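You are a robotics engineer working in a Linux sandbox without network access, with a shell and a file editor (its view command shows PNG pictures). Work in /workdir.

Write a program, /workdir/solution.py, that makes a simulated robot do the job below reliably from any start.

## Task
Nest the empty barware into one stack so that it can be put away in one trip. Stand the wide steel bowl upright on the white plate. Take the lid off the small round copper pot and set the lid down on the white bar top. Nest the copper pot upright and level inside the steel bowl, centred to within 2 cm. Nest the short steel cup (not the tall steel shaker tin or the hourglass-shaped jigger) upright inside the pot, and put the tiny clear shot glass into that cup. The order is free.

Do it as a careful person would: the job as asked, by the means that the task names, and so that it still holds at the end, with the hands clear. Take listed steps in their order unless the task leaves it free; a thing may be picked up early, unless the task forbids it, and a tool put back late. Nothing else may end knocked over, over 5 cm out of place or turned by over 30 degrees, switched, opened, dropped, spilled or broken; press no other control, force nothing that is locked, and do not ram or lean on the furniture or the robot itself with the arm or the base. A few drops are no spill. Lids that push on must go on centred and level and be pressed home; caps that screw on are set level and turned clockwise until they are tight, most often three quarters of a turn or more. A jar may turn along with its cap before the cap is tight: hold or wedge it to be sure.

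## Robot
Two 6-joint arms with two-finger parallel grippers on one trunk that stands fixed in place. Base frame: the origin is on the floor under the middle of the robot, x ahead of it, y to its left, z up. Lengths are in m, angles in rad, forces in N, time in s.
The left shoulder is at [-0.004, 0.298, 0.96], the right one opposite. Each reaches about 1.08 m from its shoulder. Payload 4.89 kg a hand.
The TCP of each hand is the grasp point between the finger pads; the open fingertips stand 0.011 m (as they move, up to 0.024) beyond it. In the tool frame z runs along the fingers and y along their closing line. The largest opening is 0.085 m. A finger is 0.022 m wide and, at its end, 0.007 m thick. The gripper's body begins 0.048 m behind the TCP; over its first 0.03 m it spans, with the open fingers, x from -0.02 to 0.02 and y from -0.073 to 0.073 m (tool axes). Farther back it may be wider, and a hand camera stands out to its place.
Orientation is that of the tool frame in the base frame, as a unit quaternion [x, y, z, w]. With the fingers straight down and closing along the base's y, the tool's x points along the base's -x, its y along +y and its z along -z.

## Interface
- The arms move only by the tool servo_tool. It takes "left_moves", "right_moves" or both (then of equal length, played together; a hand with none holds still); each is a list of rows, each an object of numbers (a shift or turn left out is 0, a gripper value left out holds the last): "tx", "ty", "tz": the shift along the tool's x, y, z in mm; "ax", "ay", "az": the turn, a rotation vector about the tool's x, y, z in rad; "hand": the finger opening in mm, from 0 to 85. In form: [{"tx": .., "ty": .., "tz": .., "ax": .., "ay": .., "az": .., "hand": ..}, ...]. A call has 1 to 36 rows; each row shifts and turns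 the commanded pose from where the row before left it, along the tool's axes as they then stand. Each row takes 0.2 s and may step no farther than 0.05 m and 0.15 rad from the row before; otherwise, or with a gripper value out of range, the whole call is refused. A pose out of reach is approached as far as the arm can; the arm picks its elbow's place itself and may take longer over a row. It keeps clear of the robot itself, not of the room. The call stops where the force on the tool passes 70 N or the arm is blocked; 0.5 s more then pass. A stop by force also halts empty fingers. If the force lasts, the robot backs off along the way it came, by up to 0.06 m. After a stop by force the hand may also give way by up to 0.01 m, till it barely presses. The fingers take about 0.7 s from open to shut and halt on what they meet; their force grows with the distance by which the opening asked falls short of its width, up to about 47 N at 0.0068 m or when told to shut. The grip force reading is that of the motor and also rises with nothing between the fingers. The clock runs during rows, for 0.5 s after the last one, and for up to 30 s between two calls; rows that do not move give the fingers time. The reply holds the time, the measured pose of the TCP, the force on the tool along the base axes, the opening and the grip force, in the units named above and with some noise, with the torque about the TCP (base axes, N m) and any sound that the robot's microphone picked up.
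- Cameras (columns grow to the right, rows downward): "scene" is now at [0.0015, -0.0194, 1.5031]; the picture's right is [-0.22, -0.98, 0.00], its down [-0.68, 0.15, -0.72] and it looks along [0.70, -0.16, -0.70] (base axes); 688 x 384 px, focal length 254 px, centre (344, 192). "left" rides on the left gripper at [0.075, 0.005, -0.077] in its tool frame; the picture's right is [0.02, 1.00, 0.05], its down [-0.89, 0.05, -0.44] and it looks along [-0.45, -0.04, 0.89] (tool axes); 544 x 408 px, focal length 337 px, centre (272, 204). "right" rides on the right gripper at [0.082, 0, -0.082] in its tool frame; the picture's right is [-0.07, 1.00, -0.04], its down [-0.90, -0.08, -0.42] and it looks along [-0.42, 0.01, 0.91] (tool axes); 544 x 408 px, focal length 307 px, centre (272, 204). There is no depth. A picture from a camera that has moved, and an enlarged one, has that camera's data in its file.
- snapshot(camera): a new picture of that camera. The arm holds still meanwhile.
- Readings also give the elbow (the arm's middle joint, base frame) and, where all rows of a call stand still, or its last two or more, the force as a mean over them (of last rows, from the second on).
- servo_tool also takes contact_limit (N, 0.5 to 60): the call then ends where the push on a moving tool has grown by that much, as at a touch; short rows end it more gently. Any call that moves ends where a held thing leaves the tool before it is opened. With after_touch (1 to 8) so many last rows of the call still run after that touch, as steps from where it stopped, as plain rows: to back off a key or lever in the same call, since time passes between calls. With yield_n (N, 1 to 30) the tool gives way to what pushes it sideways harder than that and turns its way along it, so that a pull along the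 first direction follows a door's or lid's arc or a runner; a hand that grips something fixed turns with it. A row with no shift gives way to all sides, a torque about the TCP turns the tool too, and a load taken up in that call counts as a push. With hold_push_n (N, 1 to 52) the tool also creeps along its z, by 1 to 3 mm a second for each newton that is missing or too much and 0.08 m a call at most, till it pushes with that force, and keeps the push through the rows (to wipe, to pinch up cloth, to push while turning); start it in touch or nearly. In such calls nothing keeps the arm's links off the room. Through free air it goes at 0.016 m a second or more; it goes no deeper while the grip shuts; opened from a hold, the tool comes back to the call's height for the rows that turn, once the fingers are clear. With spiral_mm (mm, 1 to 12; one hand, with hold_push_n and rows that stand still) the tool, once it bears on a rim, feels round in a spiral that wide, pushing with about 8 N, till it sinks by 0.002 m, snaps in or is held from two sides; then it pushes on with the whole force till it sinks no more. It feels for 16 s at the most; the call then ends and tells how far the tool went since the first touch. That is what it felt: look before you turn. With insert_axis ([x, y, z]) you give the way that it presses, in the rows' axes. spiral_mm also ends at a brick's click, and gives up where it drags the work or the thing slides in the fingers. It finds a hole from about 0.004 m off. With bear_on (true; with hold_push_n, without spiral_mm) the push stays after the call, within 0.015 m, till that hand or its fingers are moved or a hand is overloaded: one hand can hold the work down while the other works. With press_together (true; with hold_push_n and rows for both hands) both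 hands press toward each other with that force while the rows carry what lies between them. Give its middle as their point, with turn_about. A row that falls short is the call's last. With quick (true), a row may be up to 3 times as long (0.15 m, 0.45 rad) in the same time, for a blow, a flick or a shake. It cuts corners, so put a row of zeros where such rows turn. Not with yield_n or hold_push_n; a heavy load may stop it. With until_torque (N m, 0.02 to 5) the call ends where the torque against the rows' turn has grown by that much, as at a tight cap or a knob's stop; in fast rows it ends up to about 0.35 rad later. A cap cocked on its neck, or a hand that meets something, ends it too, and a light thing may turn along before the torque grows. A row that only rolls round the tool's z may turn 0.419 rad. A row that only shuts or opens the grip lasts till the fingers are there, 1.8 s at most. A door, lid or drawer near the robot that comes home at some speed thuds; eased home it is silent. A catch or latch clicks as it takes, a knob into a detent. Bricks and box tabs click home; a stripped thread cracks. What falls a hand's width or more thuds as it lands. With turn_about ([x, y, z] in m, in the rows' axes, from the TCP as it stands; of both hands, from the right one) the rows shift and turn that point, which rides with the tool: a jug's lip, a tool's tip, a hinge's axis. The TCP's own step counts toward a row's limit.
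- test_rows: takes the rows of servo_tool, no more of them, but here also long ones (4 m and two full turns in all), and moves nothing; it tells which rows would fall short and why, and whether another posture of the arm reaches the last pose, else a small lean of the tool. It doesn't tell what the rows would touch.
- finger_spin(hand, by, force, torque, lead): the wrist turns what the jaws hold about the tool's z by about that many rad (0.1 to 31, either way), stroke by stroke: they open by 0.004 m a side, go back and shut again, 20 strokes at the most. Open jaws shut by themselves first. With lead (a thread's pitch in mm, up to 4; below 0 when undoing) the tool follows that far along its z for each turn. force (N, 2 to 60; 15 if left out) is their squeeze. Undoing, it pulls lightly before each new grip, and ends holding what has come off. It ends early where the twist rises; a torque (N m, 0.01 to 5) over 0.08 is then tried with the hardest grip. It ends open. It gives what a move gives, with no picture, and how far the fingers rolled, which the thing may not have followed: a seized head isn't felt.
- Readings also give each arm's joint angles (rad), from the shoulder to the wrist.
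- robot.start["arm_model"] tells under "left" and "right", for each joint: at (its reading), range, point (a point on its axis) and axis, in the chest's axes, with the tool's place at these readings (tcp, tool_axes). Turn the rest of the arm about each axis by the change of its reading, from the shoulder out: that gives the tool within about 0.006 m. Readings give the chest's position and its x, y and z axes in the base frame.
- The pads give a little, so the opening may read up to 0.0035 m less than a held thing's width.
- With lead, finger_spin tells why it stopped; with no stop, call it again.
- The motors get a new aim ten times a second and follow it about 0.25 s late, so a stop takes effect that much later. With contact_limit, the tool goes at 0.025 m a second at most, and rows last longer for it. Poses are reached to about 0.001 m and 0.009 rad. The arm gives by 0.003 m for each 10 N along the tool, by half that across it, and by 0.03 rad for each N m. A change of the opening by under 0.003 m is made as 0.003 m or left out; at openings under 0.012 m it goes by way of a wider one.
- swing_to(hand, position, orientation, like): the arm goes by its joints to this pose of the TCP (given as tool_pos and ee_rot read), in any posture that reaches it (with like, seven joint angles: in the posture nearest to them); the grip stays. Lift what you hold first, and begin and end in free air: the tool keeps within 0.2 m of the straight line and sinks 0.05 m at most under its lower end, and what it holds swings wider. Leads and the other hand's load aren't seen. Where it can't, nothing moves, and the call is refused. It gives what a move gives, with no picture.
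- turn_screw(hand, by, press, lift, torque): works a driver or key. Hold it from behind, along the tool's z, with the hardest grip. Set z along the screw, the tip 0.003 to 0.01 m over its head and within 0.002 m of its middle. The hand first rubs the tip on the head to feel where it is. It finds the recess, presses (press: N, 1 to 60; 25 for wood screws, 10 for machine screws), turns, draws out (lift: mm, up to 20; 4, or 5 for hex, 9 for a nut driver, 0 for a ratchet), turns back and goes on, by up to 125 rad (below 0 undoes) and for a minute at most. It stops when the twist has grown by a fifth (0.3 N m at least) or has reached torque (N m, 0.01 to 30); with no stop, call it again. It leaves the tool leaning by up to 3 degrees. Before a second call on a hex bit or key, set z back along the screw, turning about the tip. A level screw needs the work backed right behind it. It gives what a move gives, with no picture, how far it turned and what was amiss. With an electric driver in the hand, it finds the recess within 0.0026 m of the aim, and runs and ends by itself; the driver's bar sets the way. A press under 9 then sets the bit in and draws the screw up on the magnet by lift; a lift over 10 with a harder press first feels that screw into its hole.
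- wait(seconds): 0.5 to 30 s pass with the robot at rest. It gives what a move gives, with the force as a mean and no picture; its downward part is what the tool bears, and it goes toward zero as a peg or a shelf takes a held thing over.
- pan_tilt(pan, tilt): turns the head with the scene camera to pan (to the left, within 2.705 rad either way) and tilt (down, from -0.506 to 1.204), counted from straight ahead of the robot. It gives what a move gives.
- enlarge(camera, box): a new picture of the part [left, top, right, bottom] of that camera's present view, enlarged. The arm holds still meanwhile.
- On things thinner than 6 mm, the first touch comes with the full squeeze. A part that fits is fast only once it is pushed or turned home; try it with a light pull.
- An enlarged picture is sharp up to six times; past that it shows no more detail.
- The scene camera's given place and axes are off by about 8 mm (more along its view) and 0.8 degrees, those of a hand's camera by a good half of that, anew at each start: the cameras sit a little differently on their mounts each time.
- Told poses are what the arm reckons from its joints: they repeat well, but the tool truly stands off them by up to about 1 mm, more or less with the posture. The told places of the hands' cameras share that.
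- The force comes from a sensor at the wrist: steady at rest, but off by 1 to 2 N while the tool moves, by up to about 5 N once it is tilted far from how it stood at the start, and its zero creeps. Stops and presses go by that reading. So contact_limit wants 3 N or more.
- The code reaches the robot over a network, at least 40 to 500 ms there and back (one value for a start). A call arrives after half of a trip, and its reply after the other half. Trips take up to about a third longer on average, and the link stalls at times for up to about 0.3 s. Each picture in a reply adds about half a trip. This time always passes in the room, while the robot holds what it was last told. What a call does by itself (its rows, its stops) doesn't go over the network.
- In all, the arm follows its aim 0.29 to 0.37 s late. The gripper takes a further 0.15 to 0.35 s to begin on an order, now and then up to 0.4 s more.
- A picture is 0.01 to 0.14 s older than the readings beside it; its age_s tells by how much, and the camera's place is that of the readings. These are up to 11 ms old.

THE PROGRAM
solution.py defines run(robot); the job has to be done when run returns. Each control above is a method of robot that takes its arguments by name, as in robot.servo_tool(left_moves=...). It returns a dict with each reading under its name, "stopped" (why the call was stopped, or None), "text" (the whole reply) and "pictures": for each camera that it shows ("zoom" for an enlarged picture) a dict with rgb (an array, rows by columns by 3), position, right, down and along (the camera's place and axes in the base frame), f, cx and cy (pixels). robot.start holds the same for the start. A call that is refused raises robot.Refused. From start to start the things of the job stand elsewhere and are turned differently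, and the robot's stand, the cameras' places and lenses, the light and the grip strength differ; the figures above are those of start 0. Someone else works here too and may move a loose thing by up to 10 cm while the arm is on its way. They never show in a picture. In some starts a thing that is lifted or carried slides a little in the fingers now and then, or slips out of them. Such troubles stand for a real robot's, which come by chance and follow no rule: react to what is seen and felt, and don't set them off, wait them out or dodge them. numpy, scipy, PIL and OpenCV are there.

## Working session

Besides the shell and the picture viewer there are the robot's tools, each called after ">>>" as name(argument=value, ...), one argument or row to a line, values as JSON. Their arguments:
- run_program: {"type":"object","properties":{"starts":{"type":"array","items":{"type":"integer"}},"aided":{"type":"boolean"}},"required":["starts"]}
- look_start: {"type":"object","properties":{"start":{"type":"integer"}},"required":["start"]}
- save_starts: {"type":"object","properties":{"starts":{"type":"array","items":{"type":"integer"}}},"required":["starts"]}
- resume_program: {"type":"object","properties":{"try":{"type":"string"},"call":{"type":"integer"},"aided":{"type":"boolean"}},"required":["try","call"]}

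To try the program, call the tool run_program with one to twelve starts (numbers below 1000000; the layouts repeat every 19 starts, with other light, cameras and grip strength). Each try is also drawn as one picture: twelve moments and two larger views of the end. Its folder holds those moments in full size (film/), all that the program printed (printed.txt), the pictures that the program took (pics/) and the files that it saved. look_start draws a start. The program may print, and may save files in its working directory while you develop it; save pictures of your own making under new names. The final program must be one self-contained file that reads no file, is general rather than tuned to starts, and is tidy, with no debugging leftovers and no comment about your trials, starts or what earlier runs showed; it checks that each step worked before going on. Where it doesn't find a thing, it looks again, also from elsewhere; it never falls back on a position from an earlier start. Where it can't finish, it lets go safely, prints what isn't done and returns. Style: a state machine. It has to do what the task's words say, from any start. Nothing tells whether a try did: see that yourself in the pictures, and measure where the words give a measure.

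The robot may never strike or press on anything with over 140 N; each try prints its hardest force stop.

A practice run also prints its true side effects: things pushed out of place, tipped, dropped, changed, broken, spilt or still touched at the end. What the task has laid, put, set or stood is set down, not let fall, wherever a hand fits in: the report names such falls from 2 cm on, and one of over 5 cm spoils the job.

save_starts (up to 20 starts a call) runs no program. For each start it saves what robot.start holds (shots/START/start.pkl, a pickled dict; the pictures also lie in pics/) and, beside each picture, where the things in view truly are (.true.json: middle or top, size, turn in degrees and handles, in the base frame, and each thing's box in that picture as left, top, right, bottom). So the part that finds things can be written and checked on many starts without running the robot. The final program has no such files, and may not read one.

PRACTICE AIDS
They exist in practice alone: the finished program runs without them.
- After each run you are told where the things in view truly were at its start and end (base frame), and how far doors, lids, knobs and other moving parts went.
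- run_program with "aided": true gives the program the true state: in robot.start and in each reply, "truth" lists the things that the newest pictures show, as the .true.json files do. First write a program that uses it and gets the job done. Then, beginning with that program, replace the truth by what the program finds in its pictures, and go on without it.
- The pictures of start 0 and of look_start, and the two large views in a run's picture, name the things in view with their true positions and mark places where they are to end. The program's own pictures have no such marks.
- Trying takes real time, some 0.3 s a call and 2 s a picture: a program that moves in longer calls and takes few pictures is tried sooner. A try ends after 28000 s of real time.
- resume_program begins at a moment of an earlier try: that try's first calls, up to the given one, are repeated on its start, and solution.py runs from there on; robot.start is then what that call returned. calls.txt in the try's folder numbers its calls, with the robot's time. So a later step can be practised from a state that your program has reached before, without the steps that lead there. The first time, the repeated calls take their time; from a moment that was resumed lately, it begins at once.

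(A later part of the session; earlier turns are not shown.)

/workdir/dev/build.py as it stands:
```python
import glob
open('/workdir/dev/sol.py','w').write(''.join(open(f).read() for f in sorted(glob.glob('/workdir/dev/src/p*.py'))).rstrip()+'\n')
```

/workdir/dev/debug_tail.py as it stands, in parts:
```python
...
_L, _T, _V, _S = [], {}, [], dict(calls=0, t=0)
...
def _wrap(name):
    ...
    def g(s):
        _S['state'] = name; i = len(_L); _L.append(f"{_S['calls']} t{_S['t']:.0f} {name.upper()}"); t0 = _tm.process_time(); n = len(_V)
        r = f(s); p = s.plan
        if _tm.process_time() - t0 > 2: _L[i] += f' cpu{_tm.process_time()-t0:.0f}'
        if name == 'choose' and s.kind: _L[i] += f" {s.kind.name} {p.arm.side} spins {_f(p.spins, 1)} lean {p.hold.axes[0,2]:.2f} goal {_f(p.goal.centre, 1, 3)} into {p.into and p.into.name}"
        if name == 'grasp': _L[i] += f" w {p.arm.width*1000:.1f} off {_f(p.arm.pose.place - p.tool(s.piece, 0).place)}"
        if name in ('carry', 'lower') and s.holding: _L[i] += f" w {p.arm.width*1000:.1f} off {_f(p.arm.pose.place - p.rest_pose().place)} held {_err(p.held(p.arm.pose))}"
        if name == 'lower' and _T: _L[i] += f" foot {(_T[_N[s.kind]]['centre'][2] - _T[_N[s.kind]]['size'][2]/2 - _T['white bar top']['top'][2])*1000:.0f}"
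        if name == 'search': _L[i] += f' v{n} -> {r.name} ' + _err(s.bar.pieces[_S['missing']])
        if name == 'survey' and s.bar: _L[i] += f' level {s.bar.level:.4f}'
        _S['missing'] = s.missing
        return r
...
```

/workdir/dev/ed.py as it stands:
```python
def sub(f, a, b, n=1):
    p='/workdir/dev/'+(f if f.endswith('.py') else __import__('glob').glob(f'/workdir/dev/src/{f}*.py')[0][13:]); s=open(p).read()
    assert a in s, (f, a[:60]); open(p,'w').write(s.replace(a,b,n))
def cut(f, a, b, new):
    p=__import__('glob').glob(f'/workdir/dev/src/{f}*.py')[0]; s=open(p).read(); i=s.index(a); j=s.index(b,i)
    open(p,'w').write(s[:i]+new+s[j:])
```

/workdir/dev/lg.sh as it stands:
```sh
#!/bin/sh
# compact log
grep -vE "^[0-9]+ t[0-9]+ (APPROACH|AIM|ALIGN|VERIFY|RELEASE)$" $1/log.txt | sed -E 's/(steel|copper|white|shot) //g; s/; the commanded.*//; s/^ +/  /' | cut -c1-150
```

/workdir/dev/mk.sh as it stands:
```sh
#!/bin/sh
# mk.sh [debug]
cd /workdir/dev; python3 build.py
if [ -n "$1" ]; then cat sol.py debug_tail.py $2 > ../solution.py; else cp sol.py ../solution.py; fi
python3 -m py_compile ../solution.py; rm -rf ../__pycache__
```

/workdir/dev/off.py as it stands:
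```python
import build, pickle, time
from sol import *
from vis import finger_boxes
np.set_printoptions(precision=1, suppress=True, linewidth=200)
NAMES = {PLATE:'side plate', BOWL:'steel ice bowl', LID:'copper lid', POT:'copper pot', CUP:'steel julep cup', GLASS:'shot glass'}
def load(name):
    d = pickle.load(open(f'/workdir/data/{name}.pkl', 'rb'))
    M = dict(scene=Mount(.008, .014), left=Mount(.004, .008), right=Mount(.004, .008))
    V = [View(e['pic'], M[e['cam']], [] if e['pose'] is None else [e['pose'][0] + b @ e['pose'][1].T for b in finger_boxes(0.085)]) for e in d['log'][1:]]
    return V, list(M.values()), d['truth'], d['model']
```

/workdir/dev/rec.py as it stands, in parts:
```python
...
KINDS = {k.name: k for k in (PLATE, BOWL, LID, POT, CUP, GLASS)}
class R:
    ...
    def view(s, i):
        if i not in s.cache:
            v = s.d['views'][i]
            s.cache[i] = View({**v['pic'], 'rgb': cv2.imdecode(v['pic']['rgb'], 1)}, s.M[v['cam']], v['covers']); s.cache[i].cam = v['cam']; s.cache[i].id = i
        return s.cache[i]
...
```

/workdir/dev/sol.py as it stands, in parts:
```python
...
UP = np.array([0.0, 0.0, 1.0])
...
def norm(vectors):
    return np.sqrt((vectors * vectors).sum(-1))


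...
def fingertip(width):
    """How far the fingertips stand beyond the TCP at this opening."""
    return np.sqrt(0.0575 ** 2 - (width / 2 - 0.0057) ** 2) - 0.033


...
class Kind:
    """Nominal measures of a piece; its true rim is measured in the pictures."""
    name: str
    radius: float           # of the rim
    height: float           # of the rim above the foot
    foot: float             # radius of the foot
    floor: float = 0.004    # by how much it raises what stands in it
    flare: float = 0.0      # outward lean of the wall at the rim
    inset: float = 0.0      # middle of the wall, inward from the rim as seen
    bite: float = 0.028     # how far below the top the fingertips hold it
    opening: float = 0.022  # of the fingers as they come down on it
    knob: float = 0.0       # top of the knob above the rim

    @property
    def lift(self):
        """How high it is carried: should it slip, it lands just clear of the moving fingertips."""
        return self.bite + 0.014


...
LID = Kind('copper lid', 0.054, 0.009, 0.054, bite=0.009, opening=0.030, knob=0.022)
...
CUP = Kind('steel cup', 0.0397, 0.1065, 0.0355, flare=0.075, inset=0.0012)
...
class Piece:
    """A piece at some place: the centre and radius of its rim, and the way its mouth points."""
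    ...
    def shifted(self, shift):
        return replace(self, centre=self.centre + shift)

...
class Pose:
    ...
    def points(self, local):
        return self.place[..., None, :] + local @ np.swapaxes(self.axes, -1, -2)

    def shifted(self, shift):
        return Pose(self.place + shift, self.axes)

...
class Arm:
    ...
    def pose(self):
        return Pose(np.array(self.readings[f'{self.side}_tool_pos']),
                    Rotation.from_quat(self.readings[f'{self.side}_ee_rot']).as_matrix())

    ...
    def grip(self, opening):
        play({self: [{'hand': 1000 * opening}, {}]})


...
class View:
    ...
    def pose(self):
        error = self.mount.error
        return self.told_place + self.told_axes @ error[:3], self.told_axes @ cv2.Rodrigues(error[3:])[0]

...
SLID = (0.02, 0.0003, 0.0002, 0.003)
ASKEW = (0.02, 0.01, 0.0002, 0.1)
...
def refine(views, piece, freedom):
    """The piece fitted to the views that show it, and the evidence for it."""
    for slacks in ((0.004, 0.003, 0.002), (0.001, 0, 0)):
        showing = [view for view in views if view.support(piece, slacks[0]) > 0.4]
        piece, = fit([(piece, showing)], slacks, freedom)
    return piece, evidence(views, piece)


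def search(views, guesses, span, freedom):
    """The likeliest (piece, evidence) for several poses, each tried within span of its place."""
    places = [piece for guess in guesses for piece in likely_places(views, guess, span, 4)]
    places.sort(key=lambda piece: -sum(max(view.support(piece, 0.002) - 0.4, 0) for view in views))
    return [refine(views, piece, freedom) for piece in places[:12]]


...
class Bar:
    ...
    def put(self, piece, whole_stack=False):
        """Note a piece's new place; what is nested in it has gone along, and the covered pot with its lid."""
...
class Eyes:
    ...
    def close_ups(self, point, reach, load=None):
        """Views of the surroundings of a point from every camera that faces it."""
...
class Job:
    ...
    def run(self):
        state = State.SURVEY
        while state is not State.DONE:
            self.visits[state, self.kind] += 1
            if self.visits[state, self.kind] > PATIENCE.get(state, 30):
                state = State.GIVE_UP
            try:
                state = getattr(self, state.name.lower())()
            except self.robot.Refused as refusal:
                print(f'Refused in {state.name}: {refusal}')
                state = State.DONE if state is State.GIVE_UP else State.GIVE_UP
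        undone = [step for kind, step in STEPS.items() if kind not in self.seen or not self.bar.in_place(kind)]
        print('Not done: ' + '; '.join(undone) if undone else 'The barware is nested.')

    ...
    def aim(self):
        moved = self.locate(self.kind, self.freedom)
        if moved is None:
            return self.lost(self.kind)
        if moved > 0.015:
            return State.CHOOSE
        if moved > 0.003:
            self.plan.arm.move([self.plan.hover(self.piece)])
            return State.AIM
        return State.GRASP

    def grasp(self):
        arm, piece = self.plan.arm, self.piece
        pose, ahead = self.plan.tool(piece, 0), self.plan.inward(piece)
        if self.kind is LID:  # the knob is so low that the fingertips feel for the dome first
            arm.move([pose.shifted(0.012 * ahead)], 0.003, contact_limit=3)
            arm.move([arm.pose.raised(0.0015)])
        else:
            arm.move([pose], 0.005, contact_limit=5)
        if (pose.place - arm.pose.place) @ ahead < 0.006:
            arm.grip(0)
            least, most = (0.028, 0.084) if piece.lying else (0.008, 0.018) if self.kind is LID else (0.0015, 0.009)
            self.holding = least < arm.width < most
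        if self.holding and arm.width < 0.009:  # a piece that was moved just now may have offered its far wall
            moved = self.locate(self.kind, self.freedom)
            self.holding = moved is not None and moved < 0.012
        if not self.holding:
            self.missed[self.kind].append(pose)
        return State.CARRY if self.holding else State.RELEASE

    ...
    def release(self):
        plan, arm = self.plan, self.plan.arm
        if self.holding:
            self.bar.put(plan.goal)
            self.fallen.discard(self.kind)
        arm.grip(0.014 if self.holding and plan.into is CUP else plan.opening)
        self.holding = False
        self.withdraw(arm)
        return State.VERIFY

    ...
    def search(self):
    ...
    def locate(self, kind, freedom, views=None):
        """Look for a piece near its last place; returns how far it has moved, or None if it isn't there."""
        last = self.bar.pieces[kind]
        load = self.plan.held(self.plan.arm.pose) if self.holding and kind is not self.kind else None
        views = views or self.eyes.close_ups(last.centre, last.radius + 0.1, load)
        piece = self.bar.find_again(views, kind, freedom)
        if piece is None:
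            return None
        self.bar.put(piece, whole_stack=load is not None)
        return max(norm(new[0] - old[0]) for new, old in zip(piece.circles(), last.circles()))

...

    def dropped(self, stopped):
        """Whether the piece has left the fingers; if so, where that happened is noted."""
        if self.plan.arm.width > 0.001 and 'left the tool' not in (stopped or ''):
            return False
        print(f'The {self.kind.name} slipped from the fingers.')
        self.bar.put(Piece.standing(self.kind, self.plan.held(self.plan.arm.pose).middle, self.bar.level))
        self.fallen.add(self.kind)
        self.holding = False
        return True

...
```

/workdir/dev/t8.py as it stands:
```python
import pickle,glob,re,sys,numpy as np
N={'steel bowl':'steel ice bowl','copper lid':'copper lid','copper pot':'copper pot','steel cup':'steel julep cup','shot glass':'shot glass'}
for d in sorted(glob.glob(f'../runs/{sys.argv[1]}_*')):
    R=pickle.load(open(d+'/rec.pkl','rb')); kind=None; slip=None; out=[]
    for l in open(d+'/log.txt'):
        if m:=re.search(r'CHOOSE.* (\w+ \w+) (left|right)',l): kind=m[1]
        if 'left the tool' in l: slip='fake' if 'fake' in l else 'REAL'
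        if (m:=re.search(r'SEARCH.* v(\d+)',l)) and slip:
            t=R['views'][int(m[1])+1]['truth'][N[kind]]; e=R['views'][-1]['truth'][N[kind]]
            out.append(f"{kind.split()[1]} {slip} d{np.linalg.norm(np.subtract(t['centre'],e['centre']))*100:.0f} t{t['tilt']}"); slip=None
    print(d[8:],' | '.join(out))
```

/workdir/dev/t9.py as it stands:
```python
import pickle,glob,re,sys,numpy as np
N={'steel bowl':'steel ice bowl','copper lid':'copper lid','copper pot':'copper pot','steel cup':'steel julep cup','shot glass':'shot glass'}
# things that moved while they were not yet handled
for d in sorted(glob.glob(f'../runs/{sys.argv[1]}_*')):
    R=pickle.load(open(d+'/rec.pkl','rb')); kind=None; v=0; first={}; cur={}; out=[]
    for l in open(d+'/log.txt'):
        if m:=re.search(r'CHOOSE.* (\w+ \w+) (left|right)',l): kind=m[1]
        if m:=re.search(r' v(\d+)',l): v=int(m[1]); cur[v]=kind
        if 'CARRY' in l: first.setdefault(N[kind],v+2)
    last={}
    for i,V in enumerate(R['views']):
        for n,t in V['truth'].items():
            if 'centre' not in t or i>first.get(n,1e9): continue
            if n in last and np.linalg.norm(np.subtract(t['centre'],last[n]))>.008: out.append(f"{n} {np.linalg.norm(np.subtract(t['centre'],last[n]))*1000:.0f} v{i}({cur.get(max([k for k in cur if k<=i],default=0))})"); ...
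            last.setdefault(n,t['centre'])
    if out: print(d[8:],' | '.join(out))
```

>>> run_program(
  starts=[33,34,35,36,37,38,39,41,42,43,44,45],
  aided=true,
)

```text
start 33: the program ran to its end; ended at 183 s after 136 calls; force stops 0; side effects: none; picture: runs/020_start33/film.png
truly, at the start (base frame, m): steel ice bowl middle [0.932, -0.266, 0.935], turned 102.0 degrees; side plate middle [0.848, -0.034, 0.9], turned 72.0 degrees; copper lid middle [0.737, 0.244, 0.972], turned -108.0 degrees; white bar top top [0.964, -0.18, 0.89], turned -93.0 degrees; copper pot middle [0.737, 0.244, 0.926], turned -108.0 degrees; steel julep cup middle [0.646, -0.339, 0.944], turned 47.0 degrees; shot glass middle [0.647, 0.013, 0.92], turned -97.0 degrees
truly, at the end (base frame, m): steel ice bowl middle [0.848, -0.032, 0.942], turned 119.0 degrees; side plate middle [0.848, -0.032, 0.9], turned 72.0 degrees; copper lid middle [0.84, 0.4, 0.905], turned -108.0 degrees; white bar top top [0.964, -0.18, 0.89], turned -93.0 degrees; copper pot middle [0.846, -0.032, 0.936], turned -106.0 degrees; ice bowl top [0.848, -0.032, 0.9], turned 119.0 degrees; steel julep cup middle [0.846, -0.033, 0.958], turned 34.0 degrees; copper pot top [0.846, -0.032, 0.904], turned -106.0 degrees
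The barware is nested.

start 34: the program ran to its end; ended at 181 s after 125 calls; force stops 0; side effects: none; picture: runs/020_start34/film.png
truly, at the start (base frame, m): steel ice bowl middle [0.918, -0.405, 0.952], turned -61.0 degrees; side plate middle [0.808, 0.019, 0.916], turned -87.0 degrees; copper lid middle [0.727, 0.369, 0.989], turned 134.0 degrees; white bar top top [0.972, -0.128, 0.906], turned -91.0 degrees; copper pot middle [0.727, 0.369, 0.942], turned 134.0 degrees; steel julep cup middle [0.673, -0.158, 0.96], turned 89.0 degrees; shot glass middle [0.896, 0.151, 0.936], turned -120.0 degrees
truly, at the end (base frame, m): steel ice bowl middle [0.81, 0.019, 0.958], turned -34.0 degrees; side plate middle [0.81, 0.019, 0.916], turned -87.0 degrees; copper lid middle [0.87, 0.491, 0.922], turned 134.0 degrees; white bar top top [0.972, -0.128, 0.906], turned -91.0 degrees; copper pot middle [0.811, 0.02, 0.953], turned 138.0 degrees; ice bowl top [0.81, 0.019, 0.917], turned -34.0 degrees; steel julep cup middle [0.811, 0.025, 0.975], turned 104.0 degrees; copper pot top [0.811, 0.02, 0.921], turned 138.0 degrees; shot glass middle [0.82, 0.028, 0.955], turned -153.0 degrees
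The barware is nested.

start 35: the program ran to its end; ended at 195 s after 141 calls; force stops 0; side effects: none; picture: runs/020_start35/film.png
truly, at the start (base frame, m): steel ice bowl middle [0.656, -0.44, 0.954], turned 60.0 degrees; side plate middle [0.79, -0.023, 0.919], turned -88.0 degrees; copper lid middle [0.776, 0.362, 0.991], turned 98.0 degrees; white bar top top [0.945, -0.153, 0.909], turned -92.0 degrees; copper pot middle [0.776, 0.362, 0.945], turned 98.0 degrees; ice bowl top [0.656, -0.44, 0.913], turned 60.0 degrees; steel julep cup middle [0.719, -0.184, 0.963], turned -39.0 degrees; copper pot top [0.776, 0.362, 0.913], turned 98.0 degrees; shot glass middle [0.658, 0.058, 0.939], turned -175.0 degrees; rested tequila bottle stopper middle [0.847, -0.311, 1.23], turned 92.0 degrees
truly, at the end (base frame, m): steel ice bowl middle [0.79, -0.023, 0.96], turned 101.0 degrees; side plate middle [0.79, -0.023, 0.919], turned -88.0 degrees; copper lid middle [0.75, 0.55, 0.924], turned 99.0 degrees; white bar top top [0.945, -0.153, 0.909], turned -92.0 degrees; copper pot middle [0.789, -0.024, 0.955], turned 97.0 degrees; ice bowl top [0.79, -0.023, 0.919], turned 101.0 degrees; steel julep cup middle [0.788, -0.019, 0.977], turned -24.0 degrees; copper pot top [0.789, -0.024, 0.923], turned 97.0 degrees; shot glass middle [0.787, -0.008, 0.957], turned -169.0 degrees; rested tequila bottle stopper middle [0.847, -0.311, 1.23], turned 92.0 degrees
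The barware is nested.

start 36: the program ran to its end; ended at 228 s after 144 calls; force stops 0; side effects: none; picture: runs/020_start36/film.png
truly, at the start (base frame, m): steel ice bowl middle [0.811, -0.453, 0.935], turned 85.0 degrees; side plate middle [0.77, -0.05, 0.9], turned 179.0 degrees; copper lid middle [0.8, 0.313, 0.973], turned -104.0 degrees; white bar top top [0.96, -0.189, 0.89], turned -94.0 degrees; copper pot middle [0.8, 0.313, 0.926], turned -104.0 degrees; steel julep cup middle [0.651, -0.345, 0.944], turned 174.0 degrees; shot glass middle [0.757, 0.187, 0.92], turned -115.0 degrees
truly, at the end (base frame, m): steel ice bowl middle [0.77, -0.05, 0.942], turned 101.0 degrees; side plate middle [0.77, -0.05, 0.9], turned 179.0 degrees; copper lid middle [0.871, 0.129, 0.906], turned -118.0 degrees; white bar top top [0.96, -0.189, 0.89], turned -94.0 degrees; copper pot middle [0.771, -0.051, 0.937], turned -103.0 degrees; ice bowl top [0.77, -0.05, 0.901], turned 101.0 degrees; steel julep cup middle [0.771, -0.049, 0.959], turned -172.0 degrees; copper pot top [0.771, -0.051, 0.905], turned -103.0 degrees; shot glass middle [0.77, -0.048, 0.939], turned -129.0 degrees
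The copper lid slipped from the fingers.
The barware is nested.

start 37: the program ran to its end; ended at 259 s after 156 calls; force stops 0; side effects: none; picture: runs/020_start37/film.png
truly, at the start (base frame, m): steel ice bowl middle [0.944, -0.283, 0.949], turned -96.0 degrees; side plate middle [0.699, 0.097, 0.914], turned 14.0 degrees; copper lid middle [0.65, 0.323, 0.986], turned -19.0 degrees; white bar top top [0.889, 0.001, 0.904], turned -83.0 degrees; copper pot middle [0.65, 0.323, 0.94], turned -19.0 degrees; steel julep cup middle [0.667, -0.132, 0.958], turned -25.0 degrees; shot glass middle [0.676, 0.441, 0.934], turned 93.0 degrees
truly, at the end (base frame, m): steel ice bowl middle [0.7, 0.097, 0.955], turned -51.0 degrees; side plate middle [0.7, 0.097, 0.914], turned 14.0 degrees; copper lid middle [0.57, 0.552, 0.919], turned -4.0 degrees; white bar top top [0.889, 0.001, 0.904], turned -83.0 degrees; copper pot middle [0.699, 0.099, 0.95], turned -35.0 degrees; ice bowl top [0.7, 0.097, 0.914], turned -51.0 degrees; steel julep cup middle [0.7, 0.094, 0.972], turned -10.0 degrees; copper pot top [0.699, 0.099, 0.918], turned -35.0 degrees; shot glass middle [0.694, 0.092, 0.952], turned 49.0 degrees; black rum bottle cap middle [0.746, 0.592, 1.149], turned 145.0 degrees
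The barware is nested.

start 38: the program ran to its end; ended at 207 s after 137 calls; force stops 0; side effects: none; picture: runs/020_start38/film.png
truly, at the start (base frame, m): steel ice bowl middle [0.764, -0.332, 0.944], turned 94.0 degrees; side plate middle [0.743, -0.055, 0.908], turned -87.0 degrees; copper lid middle [0.798, 0.171, 0.981], turned -32.0 degrees; white bar top top [0.875, -0.206, 0.898], turned -96.0 degrees; copper pot middle [0.798, 0.171, 0.934], turned -32.0 degrees; ice bowl top [0.764, -0.332, 0.902], turned 94.0 degrees; steel julep cup middle [0.571, -0.267, 0.952], turned -45.0 degrees; shot glass middle [0.621, 0.084, 0.928], turned 25.0 degrees; orange curacao bottle cap middle [0.635, 0.236, 1.14], turned 164.0 degrees; walnut amaro bottle middle [0.746, -0.54, 1.051], turned -169.0 degrees; orange curacao bottle middle [0.635, 0.236, 1.022], turned 164.0 degrees
truly, at the end (base frame, m): steel ice bowl middle [0.743, -0.055, 0.95], turned 126.0 degrees; side plate middle [0.743, -0.055, 0.908], turned -87.0 degrees; copper lid middle [0.72, 0.46, 0.914], turned -62.0 degrees; white bar top top [0.875, -0.206, 0.898], turned -96.0 degrees; copper pot middle [0.749, -0.057, 0.945], turned -39.0 degrees; steel julep cup middle [0.751, -0.063, 0.967], turned -27.0 degrees; shot glass middle [0.758, -0.067, 0.947], turned 65.0 degrees; orange curacao bottle cap middle [0.635, 0.236, 1.14], turned 164.0 degrees; walnut amaro bottle cap middle [0.746, -0.54, 1.19], turned -169.0 degrees
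The barware is nested.

start 39: the program ran to its end; ended at 377 s after 256 calls; force stops 0; side effects: none; picture: runs/020_start39/film.png
truly, at the start (base frame, m): steel ice bowl middle [0.632, -0.373, 0.942], turned 7.0 degrees; side plate middle [0.801, -0.06, 0.907], turned -149.0 degrees; copper lid middle [0.8, 0.286, 0.98], turned -69.0 degrees; white bar top top [0.925, -0.181, 0.897], turned -93.0 degrees; copper pot middle [0.8, 0.286, 0.933], turned -69.0 degrees; steel julep cup middle [0.611, -0.082, 0.951], turned -6.0 degrees; shot glass middle [0.661, 0.265, 0.927], turned -89.0 degrees; coffee liqueur bottle stopper middle [0.681, 0.125, 1.128], turned -53.0 degrees
truly, at the end (base frame, m): steel ice bowl middle [0.801, -0.061, 0.949], turned 21.0 degrees; side plate middle [0.801, -0.06, 0.907], turned -149.0 degrees; copper lid middle [0.749, 0.459, 0.913], turned -54.0 degrees; white bar top top [0.925, -0.181, 0.897], turned -93.0 degrees; copper pot middle [0.802, -0.062, 0.943], turned 1.0 degrees; steel julep cup middle [0.801, -0.062, 0.965], turned -5.0 degrees; shot glass middle [0.669, 0.265, 0.927], turned -92.0 degrees; coffee liqueur bottle stopper middle [0.681, 0.125, 1.128], turned -53.0 degrees
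Not done: put the shot glass into the cup

start 41: the program ran to its end; ended at 213 s after 143 calls; force stops 0; side effects: none; picture: runs/020_start41/film.png
truly, at the start (base frame, m): steel ice bowl middle [0.924, -0.304, 0.936], turned -63.0 degrees; side plate middle [0.78, 0.1, 0.901], turned 160.0 degrees; copper lid middle [0.864, 0.36, 0.974], turned 91.0 degrees; white bar top top [0.967, -0.057, 0.891], turned -90.0 degrees; copper pot middle [0.864, 0.36, 0.927], turned 91.0 degrees; steel julep cup middle [0.712, -0.129, 0.945], turned -36.0 degrees; shot glass middle [0.68, 0.259, 0.921], turned 31.0 degrees
truly, at the end (base frame, m): steel ice bowl middle [0.779, 0.1, 0.943], turned -19.0 degrees; side plate middle [0.779, 0.1, 0.901], turned 161.0 degrees; copper lid middle [0.779, 0.52, 0.907], turned 75.0 degrees; white bar top top [0.967, -0.057, 0.891], turned -90.0 degrees; copper pot middle [0.781, 0.1, 0.938], turned 48.0 degrees; ice bowl top [0.779, 0.099, 0.902], turned -19.0 degrees; steel julep cup middle [0.781, 0.099, 0.96], turned -49.0 degrees; copper pot top [0.781, 0.1, 0.906], turned 48.0 degrees; shot glass middle [0.78, 0.098, 0.94], turned 10.0 degrees; mint amaro bottle cap middle [0.783, -0.511, 1.168], turned 159.0 degrees
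The barware is nested.

start 42: the program ran to its end; ended at 186 s after 130 calls; force stops 0; side effects: none; picture: runs/020_start42/film.png
truly, at the start (base frame, m): steel ice bowl middle [1.013, -0.421, 0.952], turned -112.0 degrees; side plate middle [0.821, -0.032, 0.917], turned -86.0 degrees; copper lid middle [0.713, 0.319, 0.99], turned 150.0 degrees; white bar top top [0.967, -0.149, 0.907], turned -91.0 degrees; copper pot middle [0.713, 0.319, 0.943], turned 150.0 degrees; steel julep cup middle [0.651, -0.252, 0.961], turned 56.0 degrees; shot glass middle [0.889, 0.206, 0.937], turned -62.0 degrees
truly, at the end (base frame, m): steel ice bowl middle [0.82, -0.032, 0.959], turned -145.0 degrees; side plate middle [0.82, -0.032, 0.917], turned -86.0 degrees; copper lid middle [0.72, 0.16, 0.923], turned 135.0 degrees; white bar top top [0.967, -0.149, 0.907], turned -91.0 degrees; copper pot middle [0.824, -0.03, 0.954], turned 153.0 degrees; steel julep cup middle [0.823, -0.028, 0.976], turned 25.0 degrees; copper pot top [0.824, -0.03, 0.922], turned 153.0 degrees; shot glass middle [0.817, -0.021, 0.956], turned -58.0 degrees
The barware is nested.

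start 43: the program ran to its end; ended at 236 s after 173 calls; force stops 0; side effects: none; picture: runs/020_start43/film.png
truly, at the start (base frame, m): steel ice bowl middle [0.808, -0.289, 0.953], turned 84.0 degrees; side plate middle [0.737, -0.022, 0.917], turned -75.0 degrees; copper lid middle [0.878, 0.296, 0.99], turned 174.0 degrees; white bar top top [0.892, -0.147, 0.907], turned -94.0 degrees; copper pot middle [0.878, 0.296, 0.943], turned 174.0 degrees; steel julep cup middle [0.619, -0.176, 0.961], turned 68.0 degrees; copper pot top [0.878, 0.296, 0.911], turned 174.0 degrees; shot glass middle [0.741, 0.299, 0.937], turned -37.0 degrees; dry vermouth bottle cap middle [0.588, -0.447, 1.162], turned -118.0 degrees; dry vermouth bottle middle [0.588, -0.447, 1.04], turned -118.0 degrees
truly, at the end (base frame, m): steel ice bowl middle [0.738, -0.022, 0.959], turned 110.0 degrees; side plate middle [0.737, -0.022, 0.917], turned -75.0 degrees; copper lid middle [0.841, 0.49, 0.923], turned -9.0 degrees; white bar top top [0.892, -0.147, 0.907], turned -94.0 degrees; copper pot middle [0.737, -0.021, 0.954], turned 129.0 degrees; ice bowl top [0.738, -0.022, 0.918], turned 110.0 degrees; steel julep cup middle [0.736, -0.017, 0.976], turned 64.0 degrees; copper pot top [0.737, -0.021, 0.922], turned 129.0 degrees; shot glass middle [0.733, -0.02, 0.956], turned -65.0 degrees; dry vermouth bottle cap middle [0.588, -0.447, 1.162], turned -118.0 degrees; dry vermouth bottle middle [0.588, -0.447, 1.04], turned -118.0 degrees
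The copper lid slipped from the fingers.
The barware is nested.

start 44: the program ran to its end; ended at 238 s after 166 calls; force stops 0; side effects: none; picture: runs/020_start44/film.png
truly, at the start (base frame, m): steel ice bowl middle [0.796, -0.282, 0.954], turned -89.0 degrees; side plate middle [0.736, 0.081, 0.918], turned 153.0 degrees; copper lid middle [0.633, 0.375, 0.991], turned -132.0 degrees; white bar top top [0.885, -0.138, 0.908], turned -92.0 degrees; copper pot middle [0.633, 0.375, 0.944], turned -132.0 degrees; steel julep cup middle [0.609, -0.238, 0.962], turned 120.0 degrees; shot glass middle [0.819, 0.262, 0.938], turned 164.0 degrees; gold rum bottle cap middle [0.827, 0.531, 1.181], turned -136.0 degrees
truly, at the end (base frame, m): steel ice bowl middle [0.737, 0.081, 0.96], turned -81.0 degrees; side plate middle [0.737, 0.081, 0.918], turned 152.0 degrees; copper lid middle [0.661, 0.55, 0.924], turned -118.0 degrees; white bar top top [0.885, -0.138, 0.908], turned -92.0 degrees; copper pot middle [0.74, 0.079, 0.955], turned -142.0 degrees; ice bowl top [0.737, 0.081, 0.919], turned -81.0 degrees; steel julep cup middle [0.739, 0.085, 0.977], turned 122.0 degrees; copper pot top [0.74, 0.079, 0.923], turned -142.0 degrees; shot glass middle [0.74, 0.095, 0.957], turned 129.0 degrees
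The steel bowl slipped from the fingers.
The copper pot slipped from the fingers.
The barware is nested.

start 45: the program ran to its end; ended at 179 s after 124 calls; force stops 0; side effects: none; picture: runs/020_start45/film.png
truly, at the start (base frame, m): steel ice bowl middle [0.962, -0.27, 0.949], turned -77.0 degrees; side plate middle [0.821, 0.124, 0.913], turned 14.0 degrees; copper lid middle [0.764, 0.448, 0.986], turned 138.0 degrees; white bar top top [0.976, 0.014, 0.903], turned -86.0 degrees; copper pot middle [0.764, 0.448, 0.939], turned 138.0 degrees; steel julep cup middle [0.685, -0.14, 0.957], turned -4.0 degrees; shot glass middle [0.649, 0.12, 0.933], turned -13.0 degrees
truly, at the end (base frame, m): steel ice bowl middle [0.826, 0.117, 0.955], turned -63.0 degrees; side plate middle [0.826, 0.117, 0.913], turned 14.0 degrees; copper lid middle [0.69, 0.31, 0.919], turned 167.0 degrees; white bar top top [0.976, 0.014, 0.903], turned -86.0 degrees; copper pot middle [0.828, 0.116, 0.95], turned 92.0 degrees; ice bowl top [0.826, 0.117, 0.914], turned -63.0 degrees; steel julep cup middle [0.83, 0.123, 0.972], turned 13.0 degrees; copper pot top [0.828, 0.116, 0.918], turned 92.0 degrees; shot glass middle [0.832, 0.132, 0.952], turned -16.0 degrees; rested tequila bottle stopper middle [0.637, 0.599, 1.225], turned -114.0 degrees
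The barware is nested.
```

```bash
cd /workdir/dev; python3 sm.py 020; python3 t8.py 020 | grep REAL; python3 t9.py 020
```

```text
33 e2.4 | bowl r | lid l | pot l pot~5.8 pot~5.2 | cup r | glass r grasp(w0.0,z0.4) glass~87.2 | glass r low16.9/f37 pot~5.6
34 e3.2 | bowl r bowl~6.8 | lid l grasp(w12.9,z-4.8) low-4.7/f1 | pot l | cup l | glass l low16.3/f35 cup~6.1
35 e4.3 | bowl r | lid l | pot l | cup r | glass r glass~None | glass l weak:glassv70=0.34 low17.2/f36
36 e3.2 | bowl r low5.5/f9 | lid l c5.3 SLIP4 SEARCH(5/7) ev1.95 | lid l c5.1 | pot l low8.1/f11 | cup r | glass l low17.0/f37
37 e3.1 | bowl r | lid l c4.5 grasp(w12.8,z-3.8) low-3.9/f-0 | pot l pot~67.3 | pot l | cup l | glass l glass~None | glass l glass~None | glass l low15.2/f35
38 e2.0 | bowl r | lid l c7.3 | pot r pot~5.1 | cup r cup~None SEARCH(0/0) ev1.95 | cup r | glass r low17.9/f34 cup~5.8
39 e2.0 | bowl r bowl~None SEARCH(0/0) ev1.95 | bowl r | lid l grasp(w12.8,z-4.4) | pot>aside l c21.4 pot~6.8 | pot r | cup r weak:cupv66=0.38 | glass r glass~None | glass r glass~None | glass r c5.0 glass~None | glass r c6.2 glass~None | glass r c5.4 glass~None | glass r c6.3 glass~None | glass r c7.8 glass~None | glass r c7.5 glass~None | glass r c8.9 glass~None | glass r c9.2 255 t370 GIVE_UP
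41 e1.6 | bowl r | lid l | pot l pot~None | pot l pot~55.2 | pot l weak:potv49=0.38 | cup l low3.9/f15 | glass l low14.7/f35
42 e3.5 | bowl r bowl~6.3 | lid l | pot l pot~5.5 | cup r | glass l low17.2/f35
43 e2.9 | bowl r bowl~7.4 bowl~7.3 | lid l c4.7 SLIP7 SEARCH(1/0) ev1.90 | lid l grasp(w0.0,z-10.2) lid~81.1 | lid l | pot l pot~5.3 | cup r cup~None | cup l weak:cupv75=0.23 | glass l low16.7/f36
44 e4.3 | bowl r bowl~5.1 SLIP6 SEARCH(0/0) ev2.00 | bowl r | lid l | pot l SLIP5 SEARCH(0/0) ev2.25 | pot l | cup r | glass l low17.2/f32
45 e2.0 | bowl r | lid l c7.5 | pot l pot~7.8 | cup l | glass l low17.5/f36 glass~18.5 plate~8.2 pot~6.2 cup~7.2
020_start36 lid REAL d20 t7
020_start43 lid REAL d9 t0
020_start44 bowl REAL d35 t0 | pot REAL d28 t0
020_start33 shot glass 87 v61(shot glass)
020_start37 copper pot 67 v34(copper pot)
020_start38 steel julep cup 90 v46(steel cup)
020_start39 steel ice bowl 61 v16(steel bowl) | steel ice bowl 36 v17(steel bowl) | shot glass 8 v150(shot glass)
020_start41 copper pot 56 v43(copper pot)
020_start45 side plate 9 v43(copper pot)
```

```bash
cd /workdir/dev; ./lg.sh ../runs/020_start45 | grep -A8 "CHOOSE.*pot"; cat > t10.py <<'E'
from rec import *
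import glob,re
for d in sorted(glob.glob('../runs/020_*')):
    r=R(d[8:]); out=[]
    for L in r.d['locates']:
        if L['state']!='grasp': continue
        k=KINDS[L['kind']]; p=Piece(k,*L['last']); V=[r.view(i) for i in L['views']]
        cov=r.d['views'][L['views'][0]]['covers']; pads=[(cov[i][::2].mean(0)+cov[i+1][::2].mean(0))/2 for i in range(len(cov)-1) if len(cov[i])==8==len(cov[i+1])]
        tip=min(pads,key=lambda q:norm(q-p.centre+.01*UP))
        m=p.shifted(2*(tip-p.centre)*(1,1,0))
        e=[max([f[1] for f in search(V,[q],0.6*p.radius,SLID)]+[0]) for q in (p,m)]
        out.append(f'{k.name.split()[1][0]}{e[0]:.1f}/{e[1]:.1f}')
    print(d[8:],' '.join(out))
E
python3 t10.py
```

```text
59 t83 CHOOSE c3.2 pot left spins [4.5 3.7] lean -0.30 goal [0.824 0.121 0.986] into bowl
  locate pot v34 1.2 s1.00 r0.00 l1.00 err [0.5 -1.8 -0.2] tilt 0/0
63 t90 GRASP w 5.9 off [-4.0 -3.3 -0.2]
  locate pot v37 4.1 s1.00 r0.00 l0.00 err [1.6 -0.2 -1.2] tilt 0/1
68 t96 CARRY w 5.9 off [2.2 0.1 128.3] held err [-3.3 -1.5 -1.8] tilt 0/2
  locate bowl v40 0.8 s1.00 r0.69 l0.76 err [0.8 -1.6 0.3] tilt 0/0
72 t102 LOWER w 5.9 off [-1.5 -0.1 -0.9] held err [-3.6 -1.9 -2.5] tilt 0/1 foot 12
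  locate pot v43 7.8 s0.98 r0.76 l1.00 err [0.1 -0.7 -0.4] tilt 1/0
78 t113 CHOOSE c0.1 cup left spins [6.0 0.0] lean 0.00 goal [0.828 0.114 1.024] into pot
  locate cup v46 0.3 s1.00 r1.00 l1.00 err [1.0 -1.0 0.1] tilt 0/0
82 t119 GRASP w 4.8 off [-0.7 0.9 0.2]
  locate cup v49 1.6 s0.91 r1.00 l0.42 err [0.6 -1.4 -0.0] tilt 0/0
87 t125 CARRY w 4.8 off [-0.3 1.5 124.1] held err [0.7 -0.2 -0.5] tilt 1/1
  locate pot v52 0.4 s0.97 r0.99 l0.99 err [0.3 -0.4 -0.4] tilt 1/0
91 t129 LOWER w 4.8 off [0.3 0.0 0.8] held err [0.8 0.3 -0.3] tilt 0/0 foot 15
  locate cup v55 1.1 s0.99 r1.00 l1.00 err [0.0 -0.2 -0.9] tilt 1/0
97 t141 CHOOSE c0.1 glass left spins [6.0 6.0] lean 0.00 goal [0.828 0.113 0.982] into cup
020_start33 b1.0/0.0 p0.5/0.1 c0.7/0.1 g0.4/0.0
020_start34 b0.5/0.0 p0.8/0.0 c1.0/0.0 g0.6/0.0
020_start35 b0.5/0.0 p0.5/0.0 c0.7/0.0 g0.1/0.0 g0.3/0.0
020_start36 b0.5/0.0 p0.5/0.0 c0.4/0.0 g0.5/0.0
020_start37 b1.0/0.0 p1.0/0.0 c1.1/0.0 g0.2/0.0 g0.0/0.0 g0.7/0.0
020_start38 b0.5/0.0 p0.6/0.0 c0.6/0.1 g0.5/0.0
020_start39 b0.5/0.0 p0.5/0.0 p0.5/0.0 c0.4/0.0 g0.1/0.0 g0.0/0.0 g0.2/0.0 g0.0/0.0 g0.0/0.0 g0.1/0.0 g0.2/0.0 g0.2/0.0 g0.0/0.0
020_start41 b0.5/0.0 p0.1/0.0 p0.4/0.0 c1.1/0.0 g0.5/0.0
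020_start42 b0.4/0.1 p0.5/0.0 c0.7/0.0 g0.7/0.0
020_start43 b0.5/0.0 p0.5/0.0 c0.2/0.0 c0.2/0.0 g0.5/0.0
020_start44 b0.5/0.0 b0.5/0.0 p0.4/0.1 p0.5/0.0 c0.7/0.0 g0.4/0.0
020_start45 b0.9/0.0 p0.5/0.0 c0.9/0.0 g0.5/0.0
```

```bash
cd /workdir/dev; python3 - <<'E'
from ed import *
sub('p6','''        if self.holding and arm.width < 0.009:  # a piece that was moved just now may have offered its far wall
            moved = self.locate(self.kind, self.freedom)
            self.holding = moved is not None and moved < 0.012
''','')
sub('p6','self.holding = least < arm.width < most\n','self.holding = least < arm.width < most and not self.has_far_wall()\n')
sub('p6','self.locate(self.kind, self.freedom)','self.locate(self.kind, ASKEW if self.piece.axis[2] < 0.995 else SLID)')
sub('p6','''    @property
    def freedom(self):
        return ASKEW if self.piece.axis[2] < 0.995 else SLID

''','')
sub('p6','if self.holding and kind is not self.kind else None','if self.holding else None')
sub('p6','whole_stack=load is not None','whole_stack=self.holding')
sub('p6','''    def dropped(self''','''    def has_far_wall(self):
        """Whether a pinched piece is on the wrong side of the fingers, as when it was moved while they came down."""
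        piece = self.piece
        if piece.lying or piece.kind is LID:
            return False
        pinch = self.plan.arm.pose.points(np.array([[0, 0, fingertip(0) - piece.kind.bite]]))[0]
        views = self.eyes.close_ups(pinch, 2 * piece.radius + 0.04)
        mirrored = search(views, [piece.shifted(2 * (pinch - piece.centre) * (1, 1, 0))], 0.6 * piece.radius, SLID)
        return max((proof for _, proof in mirrored), default=0) > refine(views, piece, SLID)[1] + 0.15

    def dropped(self''')
sub('p6','''        if self.holding:
            self.bar.put(plan.goal)
            self.fallen.discard(self.kind)
        arm.grip(0.014 if self.holding and plan.into is CUP else plan.opening)
''','''        opening = plan.opening
        if self.holding:
            self.bar.put(plan.goal)
            self.fallen.discard(self.kind)
            if plan.into:  # no wider than it takes to come off the slanted wall, as the next wall is near
                opening = 0.0115 + 2 * abs(self.kind.flare) * self.kind.bite
        arm.grip(opening)
''')
sub('p6','''            except self.robot.Refused as refusal:
                print(f'Refused in {state.name}: {refusal}')
''','''            except Exception as error:  # a refused call, or anything else: never stop with a piece in the air
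                print(f'Stopped in {state.name}: {error!r}')
''')
sub('debug_tail.py',"        r = f(s); p = s.plan\n","""        try: r = f(s); p = s.plan
        except Exception: _L.append(_tb.format_exc()); raise
""")
E
./mk.sh debug
```

```text
(no output)
```

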